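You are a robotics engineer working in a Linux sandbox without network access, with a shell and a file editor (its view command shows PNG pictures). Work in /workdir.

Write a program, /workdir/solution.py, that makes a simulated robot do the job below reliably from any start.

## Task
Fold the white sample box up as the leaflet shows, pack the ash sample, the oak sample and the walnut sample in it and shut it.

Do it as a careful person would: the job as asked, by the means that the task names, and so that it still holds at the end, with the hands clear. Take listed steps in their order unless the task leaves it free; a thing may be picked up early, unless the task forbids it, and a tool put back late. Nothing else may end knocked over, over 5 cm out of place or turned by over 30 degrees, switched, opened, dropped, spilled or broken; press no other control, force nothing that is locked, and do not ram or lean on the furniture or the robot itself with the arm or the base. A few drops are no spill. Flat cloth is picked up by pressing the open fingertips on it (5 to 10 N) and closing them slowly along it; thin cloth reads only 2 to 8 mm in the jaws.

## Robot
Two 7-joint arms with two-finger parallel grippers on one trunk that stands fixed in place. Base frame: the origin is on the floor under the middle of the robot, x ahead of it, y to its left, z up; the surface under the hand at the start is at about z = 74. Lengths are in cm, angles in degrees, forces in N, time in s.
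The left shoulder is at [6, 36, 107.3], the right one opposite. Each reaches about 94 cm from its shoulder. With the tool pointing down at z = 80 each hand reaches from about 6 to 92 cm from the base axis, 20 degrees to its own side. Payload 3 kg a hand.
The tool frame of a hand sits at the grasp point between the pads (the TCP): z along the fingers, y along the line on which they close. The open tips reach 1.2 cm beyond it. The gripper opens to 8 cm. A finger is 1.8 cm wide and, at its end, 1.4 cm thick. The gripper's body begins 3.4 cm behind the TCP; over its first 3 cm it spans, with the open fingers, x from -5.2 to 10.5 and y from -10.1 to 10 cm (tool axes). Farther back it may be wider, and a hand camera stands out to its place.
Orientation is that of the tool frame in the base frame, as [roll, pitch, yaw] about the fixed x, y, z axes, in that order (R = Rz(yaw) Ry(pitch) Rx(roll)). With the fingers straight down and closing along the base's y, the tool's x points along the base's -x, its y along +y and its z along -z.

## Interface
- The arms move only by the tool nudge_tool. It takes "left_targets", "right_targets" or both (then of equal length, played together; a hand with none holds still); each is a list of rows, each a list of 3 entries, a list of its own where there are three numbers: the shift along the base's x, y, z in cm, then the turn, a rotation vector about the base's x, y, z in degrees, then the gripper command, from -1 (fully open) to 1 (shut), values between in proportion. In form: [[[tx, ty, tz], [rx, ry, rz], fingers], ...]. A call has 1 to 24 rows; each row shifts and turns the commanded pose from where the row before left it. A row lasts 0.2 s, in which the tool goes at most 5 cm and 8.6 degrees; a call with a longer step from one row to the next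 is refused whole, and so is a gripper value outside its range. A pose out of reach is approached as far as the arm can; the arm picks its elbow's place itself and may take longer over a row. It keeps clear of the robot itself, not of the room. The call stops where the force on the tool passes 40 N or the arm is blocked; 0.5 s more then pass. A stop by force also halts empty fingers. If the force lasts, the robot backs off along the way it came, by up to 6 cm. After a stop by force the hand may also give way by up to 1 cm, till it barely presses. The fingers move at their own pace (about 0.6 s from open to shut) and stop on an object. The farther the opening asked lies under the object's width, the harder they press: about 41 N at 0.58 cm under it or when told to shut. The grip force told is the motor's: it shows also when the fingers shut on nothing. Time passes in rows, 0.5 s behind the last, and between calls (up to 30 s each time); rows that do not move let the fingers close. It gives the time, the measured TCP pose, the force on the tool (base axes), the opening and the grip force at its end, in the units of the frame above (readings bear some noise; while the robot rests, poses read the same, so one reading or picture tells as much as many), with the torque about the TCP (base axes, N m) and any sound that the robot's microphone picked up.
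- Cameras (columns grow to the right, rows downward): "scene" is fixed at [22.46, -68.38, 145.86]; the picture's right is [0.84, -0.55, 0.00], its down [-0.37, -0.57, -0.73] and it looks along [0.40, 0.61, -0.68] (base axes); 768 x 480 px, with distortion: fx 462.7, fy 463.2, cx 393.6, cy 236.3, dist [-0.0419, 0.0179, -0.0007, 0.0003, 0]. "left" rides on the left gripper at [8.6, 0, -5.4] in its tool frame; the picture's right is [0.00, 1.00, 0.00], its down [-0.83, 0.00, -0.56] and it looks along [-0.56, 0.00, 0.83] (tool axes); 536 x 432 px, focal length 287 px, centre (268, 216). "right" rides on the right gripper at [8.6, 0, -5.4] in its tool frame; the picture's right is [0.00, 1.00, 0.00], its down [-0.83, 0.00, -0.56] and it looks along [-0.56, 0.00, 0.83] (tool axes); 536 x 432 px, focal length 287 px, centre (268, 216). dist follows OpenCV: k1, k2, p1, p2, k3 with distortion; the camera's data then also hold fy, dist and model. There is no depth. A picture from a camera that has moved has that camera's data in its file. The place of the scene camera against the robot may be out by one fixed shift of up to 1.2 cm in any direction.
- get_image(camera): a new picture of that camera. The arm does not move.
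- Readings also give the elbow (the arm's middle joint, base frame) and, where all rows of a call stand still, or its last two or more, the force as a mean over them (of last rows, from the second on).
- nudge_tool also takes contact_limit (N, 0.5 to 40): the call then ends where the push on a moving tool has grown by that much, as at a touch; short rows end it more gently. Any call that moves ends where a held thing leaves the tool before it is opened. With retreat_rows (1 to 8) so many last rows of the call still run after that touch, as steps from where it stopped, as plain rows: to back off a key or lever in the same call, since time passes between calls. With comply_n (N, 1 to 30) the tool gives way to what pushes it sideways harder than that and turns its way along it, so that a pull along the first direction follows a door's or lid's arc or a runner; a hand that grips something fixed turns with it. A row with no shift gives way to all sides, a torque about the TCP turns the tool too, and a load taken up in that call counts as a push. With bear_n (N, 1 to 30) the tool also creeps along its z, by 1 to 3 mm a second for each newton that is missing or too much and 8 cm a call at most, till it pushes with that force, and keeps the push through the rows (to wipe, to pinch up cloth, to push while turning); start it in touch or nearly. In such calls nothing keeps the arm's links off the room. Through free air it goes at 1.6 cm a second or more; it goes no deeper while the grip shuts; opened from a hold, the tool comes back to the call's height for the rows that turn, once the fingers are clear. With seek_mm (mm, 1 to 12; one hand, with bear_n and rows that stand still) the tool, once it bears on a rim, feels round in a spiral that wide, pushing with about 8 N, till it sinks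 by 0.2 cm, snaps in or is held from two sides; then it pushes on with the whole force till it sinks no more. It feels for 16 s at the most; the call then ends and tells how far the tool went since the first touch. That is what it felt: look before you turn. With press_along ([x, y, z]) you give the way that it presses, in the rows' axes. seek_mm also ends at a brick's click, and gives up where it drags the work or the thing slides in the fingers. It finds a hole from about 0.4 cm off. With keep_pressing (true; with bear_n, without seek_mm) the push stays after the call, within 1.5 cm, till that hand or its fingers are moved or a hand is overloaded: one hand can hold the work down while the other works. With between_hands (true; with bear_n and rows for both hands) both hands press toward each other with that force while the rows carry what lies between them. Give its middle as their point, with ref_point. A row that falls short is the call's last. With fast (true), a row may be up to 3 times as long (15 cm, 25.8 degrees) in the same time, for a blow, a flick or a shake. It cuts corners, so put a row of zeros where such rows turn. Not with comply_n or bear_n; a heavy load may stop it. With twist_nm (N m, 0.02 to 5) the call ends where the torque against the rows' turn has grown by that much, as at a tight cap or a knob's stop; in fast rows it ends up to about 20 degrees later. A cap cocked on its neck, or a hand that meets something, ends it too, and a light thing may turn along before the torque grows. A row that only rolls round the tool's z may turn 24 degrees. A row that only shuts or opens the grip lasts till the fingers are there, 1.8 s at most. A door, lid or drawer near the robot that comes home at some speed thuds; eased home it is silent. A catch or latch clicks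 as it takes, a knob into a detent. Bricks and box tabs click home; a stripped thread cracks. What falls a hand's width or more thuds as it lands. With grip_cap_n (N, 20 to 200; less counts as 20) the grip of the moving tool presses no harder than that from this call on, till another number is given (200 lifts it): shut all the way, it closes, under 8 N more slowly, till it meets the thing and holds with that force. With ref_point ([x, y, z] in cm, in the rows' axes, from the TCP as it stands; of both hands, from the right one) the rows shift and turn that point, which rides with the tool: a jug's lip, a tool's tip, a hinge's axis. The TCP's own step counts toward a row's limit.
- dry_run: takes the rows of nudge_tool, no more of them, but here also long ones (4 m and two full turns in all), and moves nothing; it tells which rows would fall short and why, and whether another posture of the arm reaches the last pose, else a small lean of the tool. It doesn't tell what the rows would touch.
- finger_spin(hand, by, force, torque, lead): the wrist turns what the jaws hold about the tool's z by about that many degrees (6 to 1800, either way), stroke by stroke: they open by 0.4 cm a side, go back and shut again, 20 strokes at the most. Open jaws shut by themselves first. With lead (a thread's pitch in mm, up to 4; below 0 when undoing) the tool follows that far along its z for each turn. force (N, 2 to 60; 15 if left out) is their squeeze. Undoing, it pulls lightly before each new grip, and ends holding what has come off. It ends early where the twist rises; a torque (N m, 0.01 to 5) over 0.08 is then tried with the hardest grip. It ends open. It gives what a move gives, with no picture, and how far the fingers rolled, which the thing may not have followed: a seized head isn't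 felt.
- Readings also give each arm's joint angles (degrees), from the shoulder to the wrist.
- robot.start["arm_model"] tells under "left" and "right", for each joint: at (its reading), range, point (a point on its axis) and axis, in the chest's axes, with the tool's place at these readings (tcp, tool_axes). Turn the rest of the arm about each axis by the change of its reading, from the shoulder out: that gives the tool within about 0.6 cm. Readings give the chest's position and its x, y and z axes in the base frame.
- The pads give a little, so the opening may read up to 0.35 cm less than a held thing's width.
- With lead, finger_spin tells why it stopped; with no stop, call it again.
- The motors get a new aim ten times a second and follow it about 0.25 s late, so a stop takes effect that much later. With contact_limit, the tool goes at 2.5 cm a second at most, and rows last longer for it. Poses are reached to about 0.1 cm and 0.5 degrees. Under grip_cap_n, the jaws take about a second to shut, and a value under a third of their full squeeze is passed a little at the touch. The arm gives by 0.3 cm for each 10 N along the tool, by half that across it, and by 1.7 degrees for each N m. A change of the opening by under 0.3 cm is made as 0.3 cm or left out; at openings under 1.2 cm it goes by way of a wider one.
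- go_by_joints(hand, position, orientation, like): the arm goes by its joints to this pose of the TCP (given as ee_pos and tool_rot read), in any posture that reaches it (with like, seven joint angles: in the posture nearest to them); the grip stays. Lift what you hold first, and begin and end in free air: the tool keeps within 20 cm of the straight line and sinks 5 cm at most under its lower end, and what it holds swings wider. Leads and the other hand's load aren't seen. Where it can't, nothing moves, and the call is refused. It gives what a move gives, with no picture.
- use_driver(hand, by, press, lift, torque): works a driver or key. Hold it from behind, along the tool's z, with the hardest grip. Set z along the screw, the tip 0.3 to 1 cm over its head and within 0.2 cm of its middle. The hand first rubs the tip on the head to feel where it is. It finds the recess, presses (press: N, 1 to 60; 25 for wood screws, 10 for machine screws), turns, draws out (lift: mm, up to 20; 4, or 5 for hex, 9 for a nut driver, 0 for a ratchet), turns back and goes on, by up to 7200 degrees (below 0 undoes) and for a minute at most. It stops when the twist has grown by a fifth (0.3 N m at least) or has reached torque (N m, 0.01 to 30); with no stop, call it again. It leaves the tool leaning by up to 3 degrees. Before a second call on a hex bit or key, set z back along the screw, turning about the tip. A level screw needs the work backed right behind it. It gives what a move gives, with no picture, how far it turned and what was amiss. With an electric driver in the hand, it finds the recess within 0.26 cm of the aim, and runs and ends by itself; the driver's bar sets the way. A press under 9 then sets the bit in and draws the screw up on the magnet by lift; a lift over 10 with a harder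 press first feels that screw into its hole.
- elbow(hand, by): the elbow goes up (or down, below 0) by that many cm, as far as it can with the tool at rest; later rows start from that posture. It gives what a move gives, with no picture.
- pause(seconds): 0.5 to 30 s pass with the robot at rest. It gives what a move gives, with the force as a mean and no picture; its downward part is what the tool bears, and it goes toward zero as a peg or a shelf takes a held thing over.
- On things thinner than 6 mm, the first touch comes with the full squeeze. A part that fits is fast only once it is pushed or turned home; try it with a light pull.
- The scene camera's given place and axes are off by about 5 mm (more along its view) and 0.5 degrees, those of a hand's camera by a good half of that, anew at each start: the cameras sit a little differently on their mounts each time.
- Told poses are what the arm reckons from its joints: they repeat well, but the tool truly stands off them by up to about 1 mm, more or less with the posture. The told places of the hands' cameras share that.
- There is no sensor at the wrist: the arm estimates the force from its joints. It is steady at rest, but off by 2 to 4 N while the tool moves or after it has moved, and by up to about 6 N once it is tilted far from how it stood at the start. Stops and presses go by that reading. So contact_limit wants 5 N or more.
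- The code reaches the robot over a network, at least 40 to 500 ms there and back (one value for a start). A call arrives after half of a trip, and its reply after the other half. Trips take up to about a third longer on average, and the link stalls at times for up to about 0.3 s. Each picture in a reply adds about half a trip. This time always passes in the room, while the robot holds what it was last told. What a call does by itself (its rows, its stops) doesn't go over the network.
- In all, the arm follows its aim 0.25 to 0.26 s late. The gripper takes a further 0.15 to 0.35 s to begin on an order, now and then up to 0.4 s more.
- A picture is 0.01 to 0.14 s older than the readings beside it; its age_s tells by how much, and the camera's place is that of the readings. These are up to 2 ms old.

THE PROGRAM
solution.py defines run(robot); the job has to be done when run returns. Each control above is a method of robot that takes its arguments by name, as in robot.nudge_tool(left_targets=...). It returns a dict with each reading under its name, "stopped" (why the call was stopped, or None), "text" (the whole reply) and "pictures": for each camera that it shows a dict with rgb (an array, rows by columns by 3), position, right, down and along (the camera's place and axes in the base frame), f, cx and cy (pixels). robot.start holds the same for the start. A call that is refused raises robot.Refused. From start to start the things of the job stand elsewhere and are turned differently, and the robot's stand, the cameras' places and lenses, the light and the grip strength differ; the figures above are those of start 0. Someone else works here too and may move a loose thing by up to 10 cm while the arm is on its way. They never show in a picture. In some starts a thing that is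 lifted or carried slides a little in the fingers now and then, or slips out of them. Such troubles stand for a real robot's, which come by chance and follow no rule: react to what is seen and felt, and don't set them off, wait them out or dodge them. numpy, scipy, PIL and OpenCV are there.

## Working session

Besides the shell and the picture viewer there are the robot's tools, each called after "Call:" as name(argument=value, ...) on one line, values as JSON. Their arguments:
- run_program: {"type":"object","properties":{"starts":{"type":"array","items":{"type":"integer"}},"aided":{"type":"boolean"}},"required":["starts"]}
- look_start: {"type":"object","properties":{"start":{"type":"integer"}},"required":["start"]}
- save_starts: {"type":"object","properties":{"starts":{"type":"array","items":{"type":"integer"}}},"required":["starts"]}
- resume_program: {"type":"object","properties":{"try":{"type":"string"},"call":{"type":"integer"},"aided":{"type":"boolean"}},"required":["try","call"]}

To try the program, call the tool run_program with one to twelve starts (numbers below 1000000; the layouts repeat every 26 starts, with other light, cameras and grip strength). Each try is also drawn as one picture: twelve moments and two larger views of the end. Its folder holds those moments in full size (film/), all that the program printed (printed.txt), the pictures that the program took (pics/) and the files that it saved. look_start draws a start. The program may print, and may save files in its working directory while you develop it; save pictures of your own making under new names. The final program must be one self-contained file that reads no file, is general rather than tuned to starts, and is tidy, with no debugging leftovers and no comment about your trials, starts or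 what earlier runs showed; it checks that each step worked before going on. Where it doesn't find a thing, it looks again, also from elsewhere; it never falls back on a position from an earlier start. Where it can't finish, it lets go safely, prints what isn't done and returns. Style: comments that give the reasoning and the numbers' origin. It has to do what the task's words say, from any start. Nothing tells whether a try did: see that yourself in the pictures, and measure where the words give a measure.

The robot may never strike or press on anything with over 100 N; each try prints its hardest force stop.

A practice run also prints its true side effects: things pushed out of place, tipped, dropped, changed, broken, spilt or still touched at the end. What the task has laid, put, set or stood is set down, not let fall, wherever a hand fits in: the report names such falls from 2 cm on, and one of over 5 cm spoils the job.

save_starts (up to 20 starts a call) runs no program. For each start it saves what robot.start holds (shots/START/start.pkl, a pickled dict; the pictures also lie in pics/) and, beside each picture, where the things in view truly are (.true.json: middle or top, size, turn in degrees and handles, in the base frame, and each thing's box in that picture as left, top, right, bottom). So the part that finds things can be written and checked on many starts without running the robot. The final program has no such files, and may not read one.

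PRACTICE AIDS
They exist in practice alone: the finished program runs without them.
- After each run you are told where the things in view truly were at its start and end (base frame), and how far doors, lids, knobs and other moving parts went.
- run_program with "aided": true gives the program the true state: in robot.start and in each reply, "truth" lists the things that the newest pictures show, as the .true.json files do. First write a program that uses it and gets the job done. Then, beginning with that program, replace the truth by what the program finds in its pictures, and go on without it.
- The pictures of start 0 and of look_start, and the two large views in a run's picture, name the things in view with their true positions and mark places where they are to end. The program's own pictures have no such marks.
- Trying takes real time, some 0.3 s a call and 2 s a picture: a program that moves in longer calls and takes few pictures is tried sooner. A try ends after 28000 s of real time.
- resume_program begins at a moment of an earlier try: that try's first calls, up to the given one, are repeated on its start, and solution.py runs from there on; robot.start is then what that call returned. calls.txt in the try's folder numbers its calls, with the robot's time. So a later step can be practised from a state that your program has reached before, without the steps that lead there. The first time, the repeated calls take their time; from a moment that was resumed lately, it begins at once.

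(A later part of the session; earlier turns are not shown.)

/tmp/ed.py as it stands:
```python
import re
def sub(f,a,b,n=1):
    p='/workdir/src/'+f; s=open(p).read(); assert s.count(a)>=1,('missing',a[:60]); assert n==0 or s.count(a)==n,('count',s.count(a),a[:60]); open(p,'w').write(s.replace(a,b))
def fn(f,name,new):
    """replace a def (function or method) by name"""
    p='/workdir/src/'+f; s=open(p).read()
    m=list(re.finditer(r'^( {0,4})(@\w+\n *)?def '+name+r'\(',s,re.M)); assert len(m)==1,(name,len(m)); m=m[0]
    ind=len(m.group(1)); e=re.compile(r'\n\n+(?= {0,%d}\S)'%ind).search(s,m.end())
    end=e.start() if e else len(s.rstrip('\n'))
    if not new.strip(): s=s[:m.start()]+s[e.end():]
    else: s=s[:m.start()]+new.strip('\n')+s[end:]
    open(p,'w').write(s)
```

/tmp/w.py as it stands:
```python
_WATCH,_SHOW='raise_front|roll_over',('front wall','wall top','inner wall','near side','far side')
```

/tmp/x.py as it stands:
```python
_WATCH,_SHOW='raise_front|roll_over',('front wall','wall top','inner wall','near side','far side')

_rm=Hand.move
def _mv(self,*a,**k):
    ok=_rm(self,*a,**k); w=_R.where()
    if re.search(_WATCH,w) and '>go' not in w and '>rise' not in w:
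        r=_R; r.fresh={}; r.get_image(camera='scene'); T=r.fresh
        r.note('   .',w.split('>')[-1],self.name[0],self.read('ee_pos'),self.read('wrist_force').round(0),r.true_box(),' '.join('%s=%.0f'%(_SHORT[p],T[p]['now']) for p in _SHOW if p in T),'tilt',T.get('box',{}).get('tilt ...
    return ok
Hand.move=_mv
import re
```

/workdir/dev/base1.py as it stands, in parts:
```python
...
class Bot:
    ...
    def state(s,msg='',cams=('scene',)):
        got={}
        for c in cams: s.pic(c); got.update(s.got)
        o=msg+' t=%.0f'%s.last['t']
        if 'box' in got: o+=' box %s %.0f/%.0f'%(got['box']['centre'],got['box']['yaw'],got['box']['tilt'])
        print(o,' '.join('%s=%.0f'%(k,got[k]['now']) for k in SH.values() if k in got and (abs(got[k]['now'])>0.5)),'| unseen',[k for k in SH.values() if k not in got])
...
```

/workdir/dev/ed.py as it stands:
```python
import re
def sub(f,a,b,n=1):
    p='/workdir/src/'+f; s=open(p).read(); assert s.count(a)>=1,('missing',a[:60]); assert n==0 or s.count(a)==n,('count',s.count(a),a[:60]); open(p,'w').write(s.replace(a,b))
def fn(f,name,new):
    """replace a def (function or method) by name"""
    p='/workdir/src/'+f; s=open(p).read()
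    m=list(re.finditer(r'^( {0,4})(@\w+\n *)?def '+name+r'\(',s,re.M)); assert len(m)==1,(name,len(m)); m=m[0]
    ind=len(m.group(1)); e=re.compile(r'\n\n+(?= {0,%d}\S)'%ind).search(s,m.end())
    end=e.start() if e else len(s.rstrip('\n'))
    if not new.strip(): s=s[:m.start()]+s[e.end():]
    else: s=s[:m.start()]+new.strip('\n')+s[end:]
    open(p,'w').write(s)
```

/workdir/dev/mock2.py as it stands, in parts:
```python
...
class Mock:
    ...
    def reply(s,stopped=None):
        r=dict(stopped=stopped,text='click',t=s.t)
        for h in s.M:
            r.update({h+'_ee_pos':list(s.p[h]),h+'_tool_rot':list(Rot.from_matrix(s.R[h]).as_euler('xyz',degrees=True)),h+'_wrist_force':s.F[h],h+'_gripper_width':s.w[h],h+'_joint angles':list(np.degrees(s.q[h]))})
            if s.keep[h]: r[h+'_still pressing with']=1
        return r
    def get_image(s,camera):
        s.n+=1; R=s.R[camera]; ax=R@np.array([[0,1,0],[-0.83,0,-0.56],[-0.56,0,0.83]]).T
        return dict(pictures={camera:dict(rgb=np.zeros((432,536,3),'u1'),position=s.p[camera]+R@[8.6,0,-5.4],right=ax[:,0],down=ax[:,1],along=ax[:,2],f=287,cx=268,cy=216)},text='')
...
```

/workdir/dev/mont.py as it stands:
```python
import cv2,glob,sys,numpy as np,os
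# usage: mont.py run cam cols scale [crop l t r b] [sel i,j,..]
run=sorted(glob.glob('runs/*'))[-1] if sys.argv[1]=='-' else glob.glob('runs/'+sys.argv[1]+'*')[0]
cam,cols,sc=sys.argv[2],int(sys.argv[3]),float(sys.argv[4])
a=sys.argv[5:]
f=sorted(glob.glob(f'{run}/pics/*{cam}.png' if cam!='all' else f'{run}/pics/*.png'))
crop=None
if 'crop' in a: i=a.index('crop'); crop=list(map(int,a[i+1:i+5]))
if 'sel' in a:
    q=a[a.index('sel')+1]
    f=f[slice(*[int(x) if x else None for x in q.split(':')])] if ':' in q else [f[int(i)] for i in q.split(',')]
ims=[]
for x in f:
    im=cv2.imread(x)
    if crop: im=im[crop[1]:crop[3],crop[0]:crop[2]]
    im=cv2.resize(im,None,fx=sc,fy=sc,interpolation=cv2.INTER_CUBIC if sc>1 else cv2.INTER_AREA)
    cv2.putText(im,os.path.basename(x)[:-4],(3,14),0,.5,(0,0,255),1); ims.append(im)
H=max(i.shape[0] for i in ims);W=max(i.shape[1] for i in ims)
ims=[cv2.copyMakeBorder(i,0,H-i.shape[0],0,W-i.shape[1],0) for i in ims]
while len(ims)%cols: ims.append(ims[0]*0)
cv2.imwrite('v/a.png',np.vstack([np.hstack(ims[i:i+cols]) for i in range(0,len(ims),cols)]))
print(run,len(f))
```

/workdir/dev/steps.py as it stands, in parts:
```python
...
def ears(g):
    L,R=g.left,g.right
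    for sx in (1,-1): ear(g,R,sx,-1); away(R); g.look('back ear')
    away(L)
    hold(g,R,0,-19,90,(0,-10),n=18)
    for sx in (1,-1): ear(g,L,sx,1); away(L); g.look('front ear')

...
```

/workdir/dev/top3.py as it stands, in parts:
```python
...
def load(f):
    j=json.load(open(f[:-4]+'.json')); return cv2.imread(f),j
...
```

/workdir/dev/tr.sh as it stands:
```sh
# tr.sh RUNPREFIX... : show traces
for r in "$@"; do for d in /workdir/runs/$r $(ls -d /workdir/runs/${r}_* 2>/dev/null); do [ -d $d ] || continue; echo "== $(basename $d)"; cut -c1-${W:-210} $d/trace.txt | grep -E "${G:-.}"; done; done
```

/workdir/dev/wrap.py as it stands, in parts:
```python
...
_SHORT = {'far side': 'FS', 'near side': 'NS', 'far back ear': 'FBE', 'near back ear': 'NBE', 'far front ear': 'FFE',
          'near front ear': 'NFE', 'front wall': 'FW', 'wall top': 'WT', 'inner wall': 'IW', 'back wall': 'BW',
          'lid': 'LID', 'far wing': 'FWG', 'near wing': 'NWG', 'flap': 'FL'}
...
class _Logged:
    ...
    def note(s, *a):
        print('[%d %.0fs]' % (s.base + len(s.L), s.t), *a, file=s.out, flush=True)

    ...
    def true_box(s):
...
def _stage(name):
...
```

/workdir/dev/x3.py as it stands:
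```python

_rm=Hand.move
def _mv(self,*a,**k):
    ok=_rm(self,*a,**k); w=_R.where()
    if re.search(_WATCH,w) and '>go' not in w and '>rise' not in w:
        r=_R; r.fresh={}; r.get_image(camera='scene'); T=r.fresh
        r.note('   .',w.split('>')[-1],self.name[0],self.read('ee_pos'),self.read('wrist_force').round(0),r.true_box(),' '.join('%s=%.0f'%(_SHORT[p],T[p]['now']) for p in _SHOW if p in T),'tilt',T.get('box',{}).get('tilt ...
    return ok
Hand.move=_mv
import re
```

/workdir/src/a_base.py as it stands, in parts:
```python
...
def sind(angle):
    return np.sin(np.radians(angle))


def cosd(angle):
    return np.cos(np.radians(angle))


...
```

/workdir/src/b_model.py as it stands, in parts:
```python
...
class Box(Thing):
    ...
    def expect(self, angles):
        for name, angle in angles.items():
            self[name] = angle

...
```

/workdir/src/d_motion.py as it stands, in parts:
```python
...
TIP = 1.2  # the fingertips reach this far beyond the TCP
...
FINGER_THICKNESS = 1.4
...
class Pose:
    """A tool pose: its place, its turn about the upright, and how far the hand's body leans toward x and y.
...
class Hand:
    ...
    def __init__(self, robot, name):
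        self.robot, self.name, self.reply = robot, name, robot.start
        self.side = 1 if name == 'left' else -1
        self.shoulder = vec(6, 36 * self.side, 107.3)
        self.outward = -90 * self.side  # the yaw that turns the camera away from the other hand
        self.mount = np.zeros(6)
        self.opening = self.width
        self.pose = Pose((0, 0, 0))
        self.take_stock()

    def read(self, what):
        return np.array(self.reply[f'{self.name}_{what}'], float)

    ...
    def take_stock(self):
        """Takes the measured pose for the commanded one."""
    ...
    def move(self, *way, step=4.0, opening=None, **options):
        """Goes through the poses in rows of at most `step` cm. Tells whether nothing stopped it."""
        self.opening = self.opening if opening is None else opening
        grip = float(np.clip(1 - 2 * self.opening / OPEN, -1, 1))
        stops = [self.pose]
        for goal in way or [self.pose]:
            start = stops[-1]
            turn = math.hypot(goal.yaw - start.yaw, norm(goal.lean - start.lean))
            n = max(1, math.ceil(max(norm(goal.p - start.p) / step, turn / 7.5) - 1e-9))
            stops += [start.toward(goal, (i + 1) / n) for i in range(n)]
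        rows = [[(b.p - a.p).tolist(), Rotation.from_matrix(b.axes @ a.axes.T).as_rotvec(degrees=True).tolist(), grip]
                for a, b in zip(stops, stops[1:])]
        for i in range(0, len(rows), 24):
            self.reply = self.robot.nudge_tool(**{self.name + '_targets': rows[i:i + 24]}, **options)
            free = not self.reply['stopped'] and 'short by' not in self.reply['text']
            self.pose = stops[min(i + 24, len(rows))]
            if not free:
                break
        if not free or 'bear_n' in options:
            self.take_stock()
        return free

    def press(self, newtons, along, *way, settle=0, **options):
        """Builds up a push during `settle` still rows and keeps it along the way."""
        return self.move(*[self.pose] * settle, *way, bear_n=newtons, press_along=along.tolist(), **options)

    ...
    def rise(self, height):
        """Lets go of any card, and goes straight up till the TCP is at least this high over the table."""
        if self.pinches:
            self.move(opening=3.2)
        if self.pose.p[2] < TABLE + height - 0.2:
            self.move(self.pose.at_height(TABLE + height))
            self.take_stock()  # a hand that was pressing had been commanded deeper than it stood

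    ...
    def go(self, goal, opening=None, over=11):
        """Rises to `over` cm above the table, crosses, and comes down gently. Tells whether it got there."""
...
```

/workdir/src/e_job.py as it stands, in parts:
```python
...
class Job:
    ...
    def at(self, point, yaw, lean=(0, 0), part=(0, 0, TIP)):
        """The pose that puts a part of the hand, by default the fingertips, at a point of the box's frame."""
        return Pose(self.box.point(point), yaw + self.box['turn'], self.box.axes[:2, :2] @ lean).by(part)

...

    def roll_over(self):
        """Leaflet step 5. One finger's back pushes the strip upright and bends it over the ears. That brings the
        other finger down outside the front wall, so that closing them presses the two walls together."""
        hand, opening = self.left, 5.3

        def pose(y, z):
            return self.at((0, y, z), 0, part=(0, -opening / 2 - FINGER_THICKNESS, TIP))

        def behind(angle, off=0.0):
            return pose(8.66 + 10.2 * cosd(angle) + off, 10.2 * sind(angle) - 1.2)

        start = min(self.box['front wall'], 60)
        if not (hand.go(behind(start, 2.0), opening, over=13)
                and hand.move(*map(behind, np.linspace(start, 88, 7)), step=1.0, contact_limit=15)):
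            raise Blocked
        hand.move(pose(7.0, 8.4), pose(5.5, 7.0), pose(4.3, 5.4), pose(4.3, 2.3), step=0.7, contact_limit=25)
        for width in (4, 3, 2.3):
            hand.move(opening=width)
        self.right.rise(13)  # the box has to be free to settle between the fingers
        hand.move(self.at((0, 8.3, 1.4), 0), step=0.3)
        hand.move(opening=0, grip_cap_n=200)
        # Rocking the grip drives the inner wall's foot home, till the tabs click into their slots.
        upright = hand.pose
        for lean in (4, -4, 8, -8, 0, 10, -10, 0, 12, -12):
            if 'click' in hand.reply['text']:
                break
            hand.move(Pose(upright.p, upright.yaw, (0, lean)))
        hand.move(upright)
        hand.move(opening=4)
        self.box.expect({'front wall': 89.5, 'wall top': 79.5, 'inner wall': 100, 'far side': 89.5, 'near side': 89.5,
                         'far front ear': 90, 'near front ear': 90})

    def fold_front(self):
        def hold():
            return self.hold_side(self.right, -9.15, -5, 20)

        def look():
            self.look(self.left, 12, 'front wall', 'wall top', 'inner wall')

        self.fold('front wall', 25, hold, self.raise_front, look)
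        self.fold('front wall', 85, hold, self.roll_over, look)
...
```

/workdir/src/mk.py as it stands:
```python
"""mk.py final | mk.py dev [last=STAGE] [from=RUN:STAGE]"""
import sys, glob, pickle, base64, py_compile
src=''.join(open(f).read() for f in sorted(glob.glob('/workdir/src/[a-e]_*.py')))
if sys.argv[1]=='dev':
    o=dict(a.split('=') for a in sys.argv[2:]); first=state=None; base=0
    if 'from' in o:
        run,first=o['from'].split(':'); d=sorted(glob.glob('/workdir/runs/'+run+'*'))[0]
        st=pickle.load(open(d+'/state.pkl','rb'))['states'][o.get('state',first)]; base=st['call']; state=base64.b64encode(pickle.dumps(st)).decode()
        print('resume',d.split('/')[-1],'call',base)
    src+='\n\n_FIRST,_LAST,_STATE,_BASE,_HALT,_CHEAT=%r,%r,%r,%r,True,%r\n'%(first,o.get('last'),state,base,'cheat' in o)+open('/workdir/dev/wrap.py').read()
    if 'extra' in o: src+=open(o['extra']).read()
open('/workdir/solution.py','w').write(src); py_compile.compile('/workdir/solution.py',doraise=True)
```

```bash
cd /workdir && python3 - <<'EOF'
import pickle,glob
last=None
for run in ('030','046'):
  L=pickle.load(open(glob.glob('runs/'+run+'*')[0]+'/log.pkl','rb'))
  for i,l in enumerate(L):
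    r=l['r']
    if 'heard' in r.get('text',''): print('   HEARD',i,[x for x in r['text'].split('\n') if 'heard' in x])
    if l['call']=='nudge_tool' and 'left_targets' in l['kw']: last=(r['left_ee_pos'],r['left_tool_rot'],r['left_wrist_force'],r['left_wrist_torque'][0],r['left_gripper_width'],bool(r['stopped']))
    if l['call']=='get_image' and l['kw']['camera']=='scene' and 'truth' in r and (run=='030' or i>104):
        T={t['name'].replace('white sample box ',''):t for t in r['truth']}
        print(run,i,last,[T.get(k,{}).get('now') for k in('front wall','wall top','inner wall','right side','left side')])
print(T.keys()); print(T['inner wall'])
EOF
```

```text
030 0 None [89.7, 97.5, 60.0, 89.9, 90.4]
   HEARD 13 ['heard: click, click']
046 106 ([65.71, 6.1, 76.68], [179.3, -0.4, -179.5], [1.2, 2.3, 7.5], -0.03, 2.4, False) [88.8, 97.1, 61.8, 90.0, 90.0]
046 108 ([65.67, 6.08, 76.68], [179.3, -0.1, -179.5], [0.0, 2.4, 8.0], -0.03, 0.9, False) [90.3, 72.5, 107.7, 88.5, 88.4]
046 110 ([65.67, 6.13, 76.69], [-177.3, -0.1, -179.5], [2.4, 2.3, 6.8], 0.21, 0.9, False) [89.9, 71.9, 108.3, 88.4, 88.4]
046 112 ([65.74, 6.03, 76.67], [176.5, -0.2, -179.5], [-1.1, 2.6, 6.6], -0.74, 0.93, False) [90.5, 76.3, 104.1, 88.6, 88.6]
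046 114 ([65.68, 6.1, 76.7], [-173.1, -0.1, -179.5], [0.8, 1.8, 5.7], 0.08, 0.9, False) [89.9, 72.5, 107.7, 88.5, 88.5]
046 116 ([65.73, 5.96, 76.65], [172.8, -0.2, -179.4], [-0.5, 0.5, 5.9], -0.7, 1.02, False) [90.5, 78.1, 102.3, 88.7, 88.7]
046 118 ([65.65, 6.0, 76.64], [179.3, 0.0, -179.5], [0.9, 0.4, 6.1], -0.2, 0.9, False) [90.2, 73.4, 106.9, 88.5, 88.5]
046 120 ([65.7, 6.05, 76.67], [-171.0, 0.1, -179.5], [1.3, 0.3, 4.2], 0.15, 0.9, False) [89.9, 72.8, 107.4, 88.5, 88.5]
046 122 ([65.73, 6.01, 76.59], [170.9, -0.2, -179.5], [1.2, 1.0, 4.5], -0.97, 1.09, False) [90.5, 78.1, 102.3, 88.7, 88.7]
046 124 ([65.7, 6.05, 76.59], [179.1, -0.2, -179.6], [0.1, 0.0, 4.3], -0.15, 0.9, False) [90.3, 71.6, 108.6, 88.5, 88.5]
046 126 ([65.7, 6.09, 76.62], [-168.9, 0.0, -179.3], [2.7, -0.7, 3.1], 0.0, 0.9, False) [89.9, 70.9, 109.2, 88.4, 88.4]
046 128 ([65.74, 5.98, 76.69], [169.1, -0.1, -179.3], [0.7, 0.1, 4.0], -0.96, 1.15, False) [90.5, 76.5, 103.9, 88.6, 88.6]
046 130 ([65.67, 6.06, 76.51], [179.2, -0.2, -179.4], [0.8, 0.6, 5.1], 0.03, 0.9, False) [90.2, 71.5, 108.7, 88.5, 88.5]
046 132 ([65.63, 6.05, 76.5], [179.4, -0.1, -179.3], [1.4, 0.1, 0.1], 0.16, 4.0, False) [89.8, 69.8, 108.7, 88.4, 88.4]
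046 139 ([58.7, 9.61, 94.17], [-180.0, 0.0, 90.2], [1.6, 0.6, 0.2], 0.05, 8.0, False) [89.8, 69.8, 108.7, 88.4, 88.4]
dict_keys(['white sample box', 'ash sample', 'inside', 'oak sample', 'walnut sample', 'right back ear', 'right side', 'back wall', 'wall top', 'left back ear', 'inner wall', 'front wall', 'right lid wing', 'left side', 'lid', 'left lid wing'])
{'name': 'white sample box inner wall', 'centre': [65.4, 5.7, 76.9], 'handles': [[65.4, 5.7, 75.3]], 'moves': 'turns', 'axis': [1.0, 0.01, 0.0], 'pivot': [65.4, 5.8, 79.3], 'now': 108.7, 'shut_open': [90.0, 0.0]}
```

```bash
cd /workdir && python3 - <<'EOF'
import pickle,glob
L=pickle.load(open(glob.glob('runs/030*')[0]+'/log.pkl','rb'))
for i,l in enumerate(L):
    r=l['r']
    T={t['name'].replace('white sample box ',''):t for t in r.get('truth') or []}
    if 'left_ee_pos' in r: print(i,l['call'],r['left_ee_pos'],r['left_tool_rot'],r['left_wrist_force'],r['left_wrist_torque'][0],r['left_gripper_width'],r['right_ee_pos'][2],r['right_gripper_width'],'click' in r['text'],[T.get(k,{}).get('now') for k in('front wall','wall top','inner wall','right side')] if T else '',T.get('white sample box',{}).get('centre'))
EOF
python3 dev/mont.py 046 left 2 1.6 crop 60 20 480 290 sel -2:
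```

```text
1 nudge_tool [49.84, 3.45, 77.58] [-179.5, -0.1, 178.4] [0.3, 0.4, 2.3] -0.34 2.04 78.04 2.97 False [89.6, 97.2, 60.2, 90.0] [49.5, -4.3, 74.1]
2 nudge_tool [49.84, 3.48, 77.58] [-179.9, -0.1, 178.5] [0.4, 0.6, 2.6] -0.32 2.07 87.97 2.97 False [89.5, 97.1, 60.4, 90.0] [49.5, -4.3, 74.1]
3 nudge_tool [49.94, 3.52, 76.88] [-179.3, 0.2, 178.8] [-1.1, 2.1, 16.8] -0.39 2.25 87.99 2.97 False [89.2, 97.0, 61.5, 90.0] [49.5, -4.2, 74.1]
5 nudge_tool [49.96, 3.51, 76.87] [-179.0, 0.2, 178.7] [-1.0, 4.7, 16.9] -0.76 1.83 87.99 2.97 False [90.5, 80.6, 83.7, 88.9] [49.5, -4.3, 74.1]
7 nudge_tool [49.96, 3.62, 76.81] [-176.7, 0.4, 178.7] [-1.0, 8.2, 18.0] -0.12 1.05 87.99 2.97 False [89.7, 70.0, 106.7, 88.3] [49.4, -4.7, 74.2]
9 nudge_tool [49.98, 3.45, 76.76] [176.5, 0.2, 178.6] [3.0, 1.6, 12.9] -0.82 0.93 87.99 2.97 False [90.5, 75.9, 104.5, 88.6] [49.5, -4.8, 74.1]
11 nudge_tool [49.92, 3.59, 76.77] [-172.7, 0.4, 178.4] [2.6, 5.5, 13.1] -0.09 0.9 87.99 2.97 False [89.8, 74.6, 105.7, 88.6] [49.4, -5.0, 75.2]
13 nudge_tool [49.91, 3.29, 76.69] [173.3, 0.2, 178.4] [-1.5, -1.3, 9.1] -0.98 1.02 87.98 2.97 True [90.5, 79.7, 100.8, 88.7] [49.4, -5.0, 74.1]
15 nudge_tool [49.91, 3.34, 76.64] [179.5, 0.2, 178.2] [0.3, -1.4, 9.6] -0.31 0.9 87.99 2.97 False [90.0, 79.5, 100.9, 88.8] [49.4, -5.0, 74.2]
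17 nudge_tool [49.91, 3.42, 76.66] [179.5, 0.2, 178.2] [0.1, 1.2, 0.7] -0.3 4.02 87.98 2.97 False [89.5, 79.2, 99.8, 88.8] [49.3, -4.9, 74.1]
runs/046_start18 2
```

View /workdir/v/a.png

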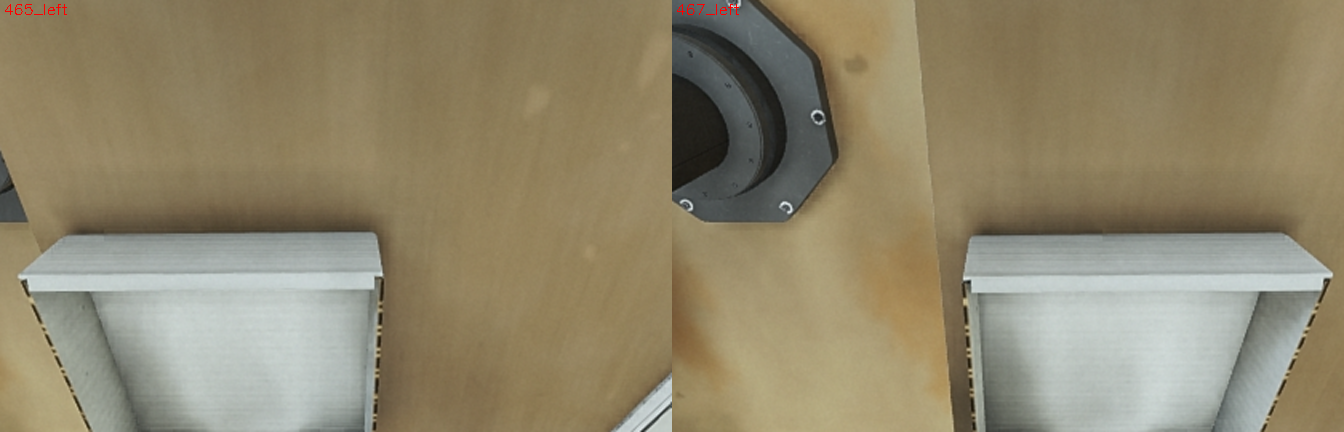

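```bash
cd /workdir
cat > /tmp/e.py <<'EOF'
exec(open('/workdir/dev/ed.py').read())
fn('e_job.py','roll_over','''
    def roll_over(self):
        """Leaflet step 5. One finger's back pushes the strip upright and bends it over the ears. That brings the
        other finger down outside the front wall, so that closing them presses the two walls together."""
        hand, opening = self.left, 6.1

        def pose(y, z):
            return self.at((0, y, z), 0, part=(0, -opening / 2 - FINGER_THICKNESS, TIP))

        def behind(angle, off=0.0):
            return pose(8.66 + 10.2 * cosd(angle) + off, 10.2 * sind(angle) - 1.2)

        start = min(self.box['front wall'], 60)
        # The finger slides out toward the strip's end as it goes, and its friction keeps the front wall upright.
        if not (hand.go(behind(start, 2.0), opening, over=13)
                and hand.move(*map(behind, np.linspace(start, 88, 7)), step=1.0, contact_limit=15)
                and hand.move(pose(7.0, 8.4), pose(5.2, 7.0), pose(3.5, 5.4), pose(3.5, 2.3), step=0.7, contact_limit=33)):
            raise Blocked
        for width in (4.5, 3.3, 2.3):
            hand.move(self.at((0, 8.2, 2.3), 0), opening=width)
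        self.right.rise(13)  # the box has to be free to settle between the fingers
        upright = self.at((0, 8.3, 1.4), 0)
        hand.move(upright, step=0.3)
        hand.move(opening=0, grip_cap_n=200)
        # The tabs may catch on the floor; rocking the grip eases them on. Closed up, the three layers are 0.95 cm thick.
        for lean in (5, 0, 10, 0, 12, 0):
            if hand.width > 1.1 or not lean:
                hand.move(Pose(upright.p, upright.yaw, (0, lean)))
        # With the fingers loosely round the wall, the palm presses on its top till both tabs click into their slots.
        hand.move(upright, opening=1.3)
        for x in (0, 4, -4):
            hand.move(self.at((x, 8.3, 1.4), 0), step=1.0)
            hand.press(28, -Z, settle=10)
            hand.move(self.at((x, 8.3, 1.4), 0))
            if hand.clicks >= 2:
                break
        hand.move(opening=4)
        self.box.expect({'front wall': 89.5, 'wall top': 82, 'inner wall': 98, 'far side': 89.5, 'near side': 89.5,
                         'far front ear': 90, 'near front ear': 90})
''')
sub('d_motion.py','''        self.opening = self.width
''','''        self.opening, self.clicks = self.width, 0
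''')
sub('d_motion.py','''            free = not self.reply['stopped']''','''            self.clicks += self.reply['text'].partition('heard:')[2].count('click')
            free = not self.reply['stopped']''')
EOF
python3 /tmp/e.py
python3 - <<'EOF'
import pickle
S=pickle.load(open('/workdir/runs/046_start18/state.pkl','rb'))
st=dict(S['states']['fold_front']); f=[f for f in S['fits'] if f['call']==313][0]
b=list(f['after']); b[3+6]=44; b[3+7]=1; b[3+8]=1; st['box']=b; st['call']=313
L=pickle.load(open('/workdir/runs/046_start18/log.pkl','rb')); r=[l['r'] for l in L[:32] if 'left_ee_pos' in l['r']][-1]
print(r['left_ee_pos'],r['left_tool_rot'],r['right_ee_pos'],r['right_tool_rot'],b)
st['left']=(st['left'][0],(r['left_ee_pos'],-90.7,[0,0]),8); st['right']=(st['right'][0],(r['right_ee_pos'],89.3,[0,-20]),0)
S['states']['roll']=st; pickle.dump(S,open('/workdir/runs/046_start18/state.pkl','wb'))
EOF
sed -i "s/_WATCH,_SHOW='raise_front|roll_over'/_WATCH,_SHOW='roll_over'/" /tmp/w.py; cat /tmp/w.py dev/x3.py > /tmp/x.py; python3 src/mk.py dev cheat=1 from=046_start18:fold_front state=roll last=fold_front extra=/tmp/x.py
```

```text
[72.57, 11.66, 94.17] [-179.8, 0.1, 89.3] [56.45, -6.03, 77.81] [-179.8, 20.6, -90.6] [np.float64(65.54077177350753), np.float64(-0.3182028592584422), np.float64(-0.6640543781735793), np.float64(76.8), np.float64(89.9), np.float64(86.7), np.float64(85.8), np.float64(88.4), np.float64(88.0), 44, 1, 1, np.float64(0.0), np.float64(-0.0), np.float64(0.1), np.float64(0.2), np.float64(0.0)]
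resume 046_start18 call 313
```

Call:
resume_program(try="046_start18", call=313, aided=true)

```text
start 18: the program ran to its end; ended at 709 s after 53 calls; force stops 0; side effects: none; picture: runs/047_start18/film.png
truly, at the start (base frame, cm): white sample box middle [70.2, -5.5, 74.1], turned -163.0 degrees; ash sample middle [62.6, 22.2, 74.8], turned 89.0 degrees; white sample box inside top [70.3, -5.6, 74.3], turned -163.0 degrees; oak sample middle [70.3, 26.2, 74.8], turned -90.0 degrees; walnut sample middle [92.1, 29.4, 74.8], turned -119.0 degrees; white sample box right side middle [59.1, -8.9, 74.1], turned to 0.0 degrees (shut 90.0, open 0.0); white sample box inner wall middle [65.3, 10.5, 74.1], turned to -0.0 degrees (shut 90.0, open 0.0); white sample box right front ear middle [55.8, 1.8, 74.1], turned to -0.0 degrees (shut 90.0, open 0.0); white sample box wall top middle [66.1, 7.8, 74.1], turned to -0.0 degrees (shut 90.0, open 0.0); white sample box right back ear middle [62.4, -19.5, 74.1], turned to 0.0 degrees (shut 90.0, open 0.0); white sample box front wall middle [66.9, 5.2, 74.1], turned to -0.0 degrees (shut 90.0, open 0.0); white sample box back wall middle [73.5, -16.1, 74.1], turned to -0.0 degrees (shut 90.0, open 0.0); white sample box right lid wing middle [66.6, -29.7, 74.1], turned to 0.0 degrees (shut 90.0, open 0.0); white sample box left front ear middle [77.9, 8.7, 74.1], turned to -0.0 degrees (shut 90.0, open 0.0)
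truly, at the end (base frame, cm): white sample box middle [61.4, -0.3, 74.2], turned 179.0 degrees; ash sample middle [59.9, 29.3, 74.8], turned 90.0 degrees; white sample box inside top [61.4, -0.4, 74.3], turned 179.0 degrees; oak sample middle [68.0, 29.2, 74.8], turned -90.0 degrees; walnut sample middle [92.1, 29.4, 74.8], turned -119.0 degrees; white sample box right back ear middle [54.9, -8.7, 76.7], turned to 85.3 degrees (shut 90.0, open 0.0); white sample box right side middle [52.2, -0.2, 76.6], turned to 88.3 degrees (shut 90.0, open 0.0); white sample box back wall middle [61.3, -11.4, 74.2], turned to -0.0 degrees (shut 90.0, open 0.0); white sample box left back ear middle [67.8, -8.8, 76.7], turned to 86.2 degrees (shut 90.0, open 0.0); white sample box wall top middle [61.5, 8.1, 79.2], turned to 69.9 degrees (shut 90.0, open 0.0); white sample box right front ear middle [55.2, 8.1, 76.7], turned to 89.6 degrees (shut 90.0, open 0.0); white sample box inner wall middle [61.5, 7.7, 76.9], turned to 107.5 degrees (shut 90.0, open 0.0); white sample box front wall middle [61.5, 8.4, 76.6], turned to 89.7 degrees (shut 90.0, open 0.0); white sample box left side middle [70.7, -0.4, 76.6], turned to 88.3 degrees (shut 90.0, open 0.0); white sample box left front ear middle [67.8, 8.0, 76.7], turned to 89.6 degrees (shut 90.0, open 0.0); white sample box lid middle [61.2, -22.0, 74.1], turned to 0.0 degrees (shut 90.0, open 0.0)
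truly, parts that move: white sample box right side turns from 90 (shut) to 0 (open) degrees: 0 at the start, 0 to 90.3 on the way, 88.3 at the end; white sample box inner wall turns from 90 (shut) to 0 (open) degrees: -0 at the start, -0 to 108.9 on the way, 107.5 at the end; white sample box right front ear turns from 90 (shut) to 0 (open) degrees: -0 at the start, -0 to 89.8 on the way, 89.6 at the end; white sample box wall top turns from 90 (shut) to 0 (open) degrees: -0 at the start, -0.2 to 91.5 on the way, 69.9 at the end; white sample box right back ear turns from 90 (shut) to 0 (open) degrees: 0 at the start, 0 to 85.9 on the way, 85.3 at the end; white sample box front wall turns from 90 (shut) to 0 (open) degrees: -0 at the start, -0.2 to 90.3 on the way, 89.7 at the end; white sample box back wall turns from 90 (shut) to 0 (open) degrees: -0 at the start, -0.3 to 0.3 on the way, -0 at the end; white sample box right lid wing turns from 90 (shut) to 0 (open) degrees: 0 at the start, 0 to 0.2 on the way, 0.2 at the end
```

```bash
cd /workdir && sh dev/tr.sh 047
```

```text
== 047_start18
[313 640s] ## fold_front
[318 652s]    . roll_over:1179 l [65.7 13.2 84.1] [2. 3. 0.] [65.7 -0.2 -1. ] FW=87 WT=4 IW=4 NS=90 FS=77 tilt 0
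[320 657s]    . roll_over:1180 l [65.6  7.5 77.6] [ 2. -1.  3.] [65.7 -0.3 -1.3] FW=90 WT=78 IW=54 NS=90 FS=88 tilt 0
[322 659s]    . roll_over:1183 l [65.5  7.7 77.5] [ 2. -2.  2.] [65.6  0.  -0.3] FW=88 WT=81 IW=60 NS=90 FS=88 tilt 0
[324 661s]    . roll_over:1183 l [65.5  7.7 77.5] [ 1. -3.  0.] [65.6  0.1  0. ] FW=88 WT=82 IW=65 NS=90 FS=88 tilt 0
[326 663s]    . roll_over:1183 l [65.6  7.8 77.4] [ 1. -2. -1.] [65.6  0.1 -0.3] FW=88 WT=86 IW=71 NS=90 FS=89 tilt 0
[330 668s]    . roll_over:1186 l [65.7  8.  76.8] [3. 0. 4.] [65.6  0.2 -0.6] FW=89 WT=92 IW=69 NS=89 FS=89 tilt 0
[332 671s]    . roll_over:1187 l [65.7  7.9 76.8] [3. 0. 2.] [65.5 -0.4 -0.6] FW=90 WT=71 IW=109 NS=88 FS=88 tilt 0
[334 672s]    . roll_over:1191 l [65.6  8.  76.8] [ 2. -1.  2.] [65.5 -0.4 -0.6] FW=90 WT=71 IW=109 NS=88 FS=88 tilt 0
[336 674s]    . roll_over:1191 l [65.6  8.  76.8] [ 3. -1.  2.] [65.5 -0.4 -0.6] FW=90 WT=72 IW=109 NS=88 FS=88 tilt 0
[338 675s]    . roll_over:1191 l [65.6  8.  76.8] [2. 1. 4.] [65.5 -0.4 -0.6] FW=90 WT=72 IW=109 NS=88 FS=88 tilt 0
[340 677s]    . roll_over:1193 l [65.6  7.9 76.6] [ 1. -0. -0.] [65.5 -0.4 -0.8] FW=90 WT=70 IW=109 NS=88 FS=88 tilt 0
[342 679s]    . roll_over:1195 l [65.6  7.9 76.6] [ 1. -0. -0.] [65.5 -0.4 -0.8] FW=90 WT=70 IW=109 NS=88 FS=88 tilt 0
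[344 682s]    . roll_over:1196 l [65.7  7.8 76. ] [-5.  3. 28.] [65.6 -0.4 -0.8] FW=90 WT=70 IW=108 NS=88 FS=88 tilt 0
[346 683s]    . roll_over:1197 l [65.7  8.  76. ] [ 1. -1. 15.] [65.6 -0.4 -0.8] FW=90 WT=70 IW=108 NS=88 FS=88 tilt 0
[348 685s]    . roll_over:1195 l [69.5  7.9 76. ] [-6.  1. 14.] [69.4 -0.5 -0.8] FW=90 WT=70 IW=108 NS=88 FS=88 tilt 0
[350 689s]    . roll_over:1196 l [69.6  7.9 75.9] [-10.   4.  28.] [69.4 -0.5 -0.6] FW=90 WT=70 IW=108 NS=88 FS=88 tilt 0
[352 690s]    . roll_over:1197 l [69.7  7.9 76. ] [-4. -1. 17.] [69.5 -0.5 -0.8] FW=90 WT=70 IW=108 NS=88 FS=88 tilt 0
[354 693s]    . roll_over:1195 l [62.   8.1 76. ] [ 8. -0. 17.] [61.9 -0.2 -0.5] FW=90 WT=70 IW=108 NS=88 FS=88 tilt 0
[356 696s]    . roll_over:1196 l [62.   8.1 76. ] [ 4.  2. 30.] [61.9 -0.2 -0.3] FW=90 WT=70 IW=107 NS=88 FS=88 tilt 0
[358 698s]    . roll_over:1197 l [61.5  8.  76. ] [ 7.  1. 17.] [61.5 -0.3 -0.6] FW=90 WT=70 IW=108 NS=88 FS=88 tilt 0
[360 700s]    . roll_over:1200 l [61.5  8.  76. ] [2. 1. 4.] [61.4 -0.3 -0.5] FW=90 WT=70 IW=108 NS=88 FS=88 tilt 0
[366 708s] fit ok ag 0.45 [61.4 -0.3 -0.6] err [ 0.05  0.01 -0.09] FW=94/90(0.59) WT=47/70(0.24) IW=142/108(0.54)  cpu 2.3
[366 708s] ## end
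```

```bash
cd /workdir && cat > /tmp/x.py <<'EOF'
_WATCH,_SHOW='XX',('front wall','wall top','inner wall','near side','far side')
_BASE=332
def _show(self,tag):
    r=_R; r.fresh={}; r.get_image(camera='scene'); T=r.fresh; h=self.left
    r.note(tag,np.array2string(h.read('ee_pos'),precision=2),h.read('wrist_force').round(0),h.width,h.read('grasp_force'),r.true_box(),' '.join('%s=%.1f'%(_SHORT[p],T[p]['now']) for p in _SHOW if p in T),'tilt',T.get('box',{}).get('tilt'),'clicks',h.clicks)
def _exp(self):
    h=self.left; h.pose.yaw=0; h.take_stock(); h.opening=0; self.right.take_stock()
    h.move(grip_cap_n=20); _show(self,'cap')
    for f in (15,22,30):
        h.press(f,-Z,settle=10); _show(self,'press %d'%f)
    up=h.pose
    for lean in (4,-4,0):
        h.press(30,-Z,Pose(h.pose.p,up.yaw,(0,lean)),settle=2); _show(self,'rock %d'%lean)
    h.move(opening=4); _show(self,'open'); h.rise(11); _show(self,'free')
Job.fold_front=_exp; _stage('fold_front')
EOF
python3 src/mk.py dev cheat=1 from=046_start18:fold_front state=roll last=fold_front extra=/tmp/x.py
```

```text
resume 046_start18 call 313
```

Call:
resume_program(try="047_start18", call=331, aided=true)

```text
start 18: the program ran to its end; ended at 693 s after 18 calls; force stops 0; side effects: none; picture: runs/048_start18/film.png
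truly, at the start (base frame, cm): white sample box middle [70.2, -5.5, 74.1], turned -163.0 degrees; ash sample middle [62.6, 22.2, 74.8], turned 89.0 degrees; white sample box inside top [70.3, -5.6, 74.3], turned -163.0 degrees; oak sample middle [70.3, 26.2, 74.8], turned -90.0 degrees; walnut sample middle [92.1, 29.4, 74.8], turned -119.0 degrees; white sample box right side middle [59.1, -8.9, 74.1], turned to 0.0 degrees (shut 90.0, open 0.0); white sample box inner wall middle [65.3, 10.5, 74.1], turned to -0.0 degrees (shut 90.0, open 0.0); white sample box right front ear middle [55.8, 1.8, 74.1], turned to -0.0 degrees (shut 90.0, open 0.0); white sample box wall top middle [66.1, 7.8, 74.1], turned to -0.0 degrees (shut 90.0, open 0.0); white sample box right back ear middle [62.4, -19.5, 74.1], turned to 0.0 degrees (shut 90.0, open 0.0); white sample box front wall middle [66.9, 5.2, 74.1], turned to -0.0 degrees (shut 90.0, open 0.0); white sample box back wall middle [73.5, -16.1, 74.1], turned to -0.0 degrees (shut 90.0, open 0.0); white sample box right lid wing middle [66.6, -29.7, 74.1], turned to 0.0 degrees (shut 90.0, open 0.0); white sample box left front ear middle [77.9, 8.7, 74.1], turned to -0.0 degrees (shut 90.0, open 0.0)
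truly, at the end (base frame, cm): white sample box middle [65.7, -0.6, 74.1], turned 179.0 degrees; ash sample middle [59.9, 29.3, 74.8], turned 90.0 degrees; white sample box inside top [65.7, -0.8, 74.3], turned 179.0 degrees; oak sample middle [68.0, 29.2, 74.8], turned -90.0 degrees; walnut sample middle [92.1, 29.4, 74.8], turned -119.0 degrees; white sample box wall top middle [65.8, 7.7, 79.1], turned to 85.3 degrees (shut 90.0, open 0.0); white sample box inner wall middle [65.8, 7.3, 76.7], turned to 93.8 degrees (shut 90.0, open 0.0); white sample box front wall middle [65.8, 8.0, 76.6], turned to 89.4 degrees (shut 90.0, open 0.0); white sample box right front ear middle [59.5, 7.8, 76.7], turned to 89.6 degrees (shut 90.0, open 0.0); white sample box left front ear middle [72.0, 7.6, 76.7], turned to 89.6 degrees (shut 90.0, open 0.0); white sample box right back ear middle [59.1, -9.1, 76.6], turned to 85.1 degrees (shut 90.0, open 0.0); white sample box right side middle [56.5, -0.5, 76.6], turned to 89.0 degrees (shut 90.0, open 0.0); white sample box left side middle [74.9, -0.8, 76.6], turned to 89.0 degrees (shut 90.0, open 0.0); white sample box back wall middle [65.5, -11.8, 74.1], turned to -0.0 degrees (shut 90.0, open 0.0); white sample box left back ear middle [72.0, -9.2, 76.6], turned to 86.1 degrees (shut 90.0, open 0.0); white sample box lid middle [65.4, -22.4, 74.1], turned to 0.0 degrees (shut 90.0, open 0.0)
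truly, parts that move: white sample box right side turns from 90 (shut) to 0 (open) degrees: 0 at the start, 0 to 89.9 on the way, 89 at the end; white sample box inner wall turns from 90 (shut) to 0 (open) degrees: -0 at the start, -0 to 108.9 on the way, 93.8 at the end; white sample box right front ear turns from 90 (shut) to 0 (open) degrees: -0 at the start, -0 to 90 on the way, 89.6 at the end; white sample box wall top turns from 90 (shut) to 0 (open) degrees: -0 at the start, -0 to 91.5 on the way, 85.3 at the end; white sample box right back ear turns from 90 (shut) to 0 (open) degrees: 0 at the start, 0 to 85.8 on the way, 85.1 at the end; white sample box front wall turns from 90 (shut) to 0 (open) degrees: -0 at the start, -0 to 90.5 on the way, 89.4 at the end; white sample box back wall turns from 90 (shut) to 0 (open) degrees: -0 at the start, -2.4 to 0.1 on the way, -0 at the end; white sample box right lid wing turns from 90 (shut) to 0 (open) degrees: 0 at the start, 0 to 0.2 on the way, 0.2 at the end
```

```bash
cd /workdir && sh dev/tr.sh 048
```

```text
== 048_start18
[332 671s] ## fold_front
[334 672s] cap [65.64  7.93 76.77] [ 2. -1.  3.] 0.93 20.6 [65.5 -0.4 -0.6] FW=89.9 WT=71.4 IW=108.7 NS=88.4 FS=88.4 tilt 0 clicks 0
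[336 676s] press 15 [65.66  7.91 76.76] [-2.  2. 14.] 0.93 20.4 [65.5 -0.4 -1. ] FW=90.0 WT=72.1 IW=108.1 NS=88.4 FS=88.4 tilt 0 clicks 0
[338 679s] press 22 [65.67  7.89 76.69] [-2.  4. 22.] 0.93 21.0 [65.6 -0.4 -1. ] FW=90.0 WT=78.8 IW=101.7 NS=88.7 FS=88.7 tilt 0 clicks 0
[339 682s]   !  heard: click, click
[340 682s] press 30 [65.78  7.76 75.87] [-0.  2. 30.] 0.93 20.3 [65.6 -0.6 -0.8] FW=90.0 WT=81.2 IW=99.3 NS=88.9 FS=88.9 tilt 0 clicks 2
[342 684s] rock 4 [65.78  7.86 75.85] [-3.  2. 30.] 0.93 20.8 [65.6 -0.6 -0.8] FW=89.6 WT=81.6 IW=98.8 NS=88.9 FS=88.9 tilt 3 clicks 2
[344 686s] rock -4 [65.84  7.72 75.81] [-4.  3. 29.] 0.93 20.1 [65.6 -0.6 -0.6] FW=90.5 WT=84.6 IW=96.0 NS=89.0 FS=89.0 tilt 0 clicks 2
[346 688s] rock 0 [65.85  7.74 75.8 ] [-4.  1. 28.] 0.93 21.0 [65.6 -0.6 -0.6] FW=89.9 WT=85.4 IW=95.1 NS=89.0 FS=89.0 tilt 0 clicks 2
[348 690s] open [65.89  7.7  75.83] [0. 1. 2.] 4.03 0.1 [65.7 -0.6 -0.8] FW=89.4 WT=85.3 IW=93.8 NS=89.0 FS=89.0 tilt 0 clicks 2
[350 692s] free [65.56  7.96 83.58] [ 2.  1. -1.] 4.03 0.0 [65.7 -0.6 -0.8] FW=89.4 WT=85.3 IW=93.8 NS=89.0 FS=89.0 tilt 0 clicks 2
[350 692s] ## end
```

```bash
cd /workdir
cat > /tmp/e.py <<'EOF'
exec(open('/workdir/dev/ed.py').read())
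s=open('/workdir/src/e_job.py').read()
a=s.index("        # The tabs may catch on the floor"); b=s.index("        hand.move(opening=4)\n        self.box.expect({'front wall': 89.5")
s=s[:a]+'''        for lean in (5, 10):
            if hand.width > 1.1:  # more than the three layers of card: the tabs are caught on the floor
                hand.move(Pose(upright.p, upright.yaw, (0, lean)), upright)
        # Under a push of 30 N a grip of 20 N slides down the front wall and takes the inner wall along, till the
        # palm is on their top. Rocking it helps the two tabs to click into their slots.
        hand.move(grip_cap_n=20)
        for rock in (4, 6, 8):
            for lean in (0, rock, -rock, 0):
                hand.press(30, -Z, Pose(hand.pose.p, upright.yaw, (0, lean)), settle=2 if lean else 8)
            if hand.clicks >= 2:
                break
'''+s[b:]
s=s.replace("'wall top': 82, 'inner wall': 98","'wall top': 85, 'inner wall': 94")
open('/workdir/src/e_job.py','w').write(s)
EOF
python3 /tmp/e.py; python3 src/mk.py dev cheat=1 from=046_start18:fold_front state=roll; python3 dev/mock2.py '[1,2,0,18]' 2>&1 | cut -c1-200
```

```text
resume 046_start18 call 313
layout 1 edge 38.5 [ 66.2  -1.2 -47. ]
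    done bbpppppppprbbbc 608 calls 1024 s [55.9 -3.3 -1.3] 
layout 2 edge 43.5 [ 61.4 -13.2 -18. ]
    done bbbpppppprbbbc 573 calls 963 s [54.4 -4.  -0.3] 
layout 0 edge 48.5 [ 65.9 -13.1 -14. ]
    done bbdbppppppprbbbc 599 calls 1007 s [59.2 -3.8 -0.4] 
layout 18 edge 53.5 [70.2 -5.5 17. ]
    done bbppppppprbbdbc 595 calls 993 s [64.4  0.2 -0. ] 
```

Call:
resume_program(try="046_start18", call=313, aided=true)

```text
start 18: the program ran to its end; ended at 1535 s after 458 calls; force stops 0; side effects: none; picture: runs/049_start18/film.png
truly, at the start (base frame, cm): white sample box middle [70.2, -5.5, 74.1], turned -163.0 degrees; ash sample middle [62.6, 22.2, 74.8], turned 89.0 degrees; white sample box inside top [70.3, -5.6, 74.3], turned -163.0 degrees; oak sample middle [70.3, 26.2, 74.8], turned -90.0 degrees; walnut sample middle [92.1, 29.4, 74.8], turned -119.0 degrees; white sample box right side middle [59.1, -8.9, 74.1], turned to 0.0 degrees (shut 90.0, open 0.0); white sample box inner wall middle [65.3, 10.5, 74.1], turned to -0.0 degrees (shut 90.0, open 0.0); white sample box right front ear middle [55.8, 1.8, 74.1], turned to -0.0 degrees (shut 90.0, open 0.0); white sample box wall top middle [66.1, 7.8, 74.1], turned to -0.0 degrees (shut 90.0, open 0.0); white sample box right back ear middle [62.4, -19.5, 74.1], turned to 0.0 degrees (shut 90.0, open 0.0); white sample box front wall middle [66.9, 5.2, 74.1], turned to -0.0 degrees (shut 90.0, open 0.0); white sample box back wall middle [73.5, -16.1, 74.1], turned to -0.0 degrees (shut 90.0, open 0.0); white sample box right lid wing middle [66.6, -29.7, 74.1], turned to 0.0 degrees (shut 90.0, open 0.0); white sample box left front ear middle [77.9, 8.7, 74.1],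 turned to -0.0 degrees (shut 90.0, open 0.0)
truly, at the end (base frame, cm): white sample box middle [66.7, -0.6, 74.1], turned 179.0 degrees; ash sample middle [72.5, -1.5, 75.1], turned 90.0 degrees; white sample box inside top [66.7, -0.8, 74.3], turned 179.0 degrees; oak sample middle [60.7, -1.1, 75.1], turned -91.0 degrees; walnut sample middle [66.6, -1.2, 75.1], turned -91.0 degrees; white sample box lid flap middle [66.5, -26.1, 87.7], turned to 58.1 degrees (shut 90.0, open 0.0); white sample box right lid wing middle [57.8, -19.2, 82.0], turned to 89.6 degrees (shut 90.0, open 0.0); white sample box lid middle [66.5, -20.3, 80.3], turned to 31.6 degrees (shut 90.0, open 0.0); white sample box left lid wing middle [75.2, -19.4, 82.0], turned to 90.2 degrees (shut 90.0, open 0.0); white sample box right back ear middle [60.2, -9.1, 76.6], turned to 86.0 degrees (shut 90.0, open 0.0); white sample box wall top middle [66.8, 7.7, 79.1], turned to 85.8 degrees (shut 90.0, open 0.0); white sample box back wall middle [66.6, -11.7, 74.6], turned to 9.5 degrees (shut 90.0, open 0.0); white sample box front wall middle [66.8, 8.0, 76.6], turned to 89.4 degrees (shut 90.0, open 0.0); white sample box inner wall middle [66.8, 7.3, 76.7], turned to 93.4 degrees (shut 90.0, open 0.0); white sample box right side middle [57.5, -0.6, 76.6], turned to 89.0 degrees (shut 90.0, open 0.0); white sample box left back ear middle [73.0, -9.2, 76.6], turned to 87.0 degrees (shut 90.0, open 0.0)
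truly, parts that move: white sample box right side turns from 90 (shut) to 0 (open) degrees: 0 at the start, 0 to 89.8 on the way, 89 at the end; white sample box inner wall turns from 90 (shut) to 0 (open) degrees: -0 at the start, -0 to 109.8 on the way, 93.4 at the end; white sample box right front ear turns from 90 (shut) to 0 (open) degrees: -0 at the start, -0 to 90 on the way, 89.6 at the end; white sample box wall top turns from 90 (shut) to 0 (open) degrees: -0 at the start, -0 to 93.5 on the way, 85.8 at the end; white sample box right back ear turns from 90 (shut) to 0 (open) degrees: 0 at the start, 0 to 88.3 on the way, 86 at the end; white sample box front wall turns from 90 (shut) to 0 (open) degrees: -0 at the start, -0 to 90.5 on the way, 89.4 at the end; white sample box back wall turns from 90 (shut) to 0 (open) degrees: -0 at the start, -2.5 to 74.1 on the way, 9.5 at the end; white sample box right lid wing turns from 90 (shut) to 0 (open) degrees: 0 at the start, 0 to 150.3 on the way, 89.6 at the end
The box is folded, packed and shut.
```

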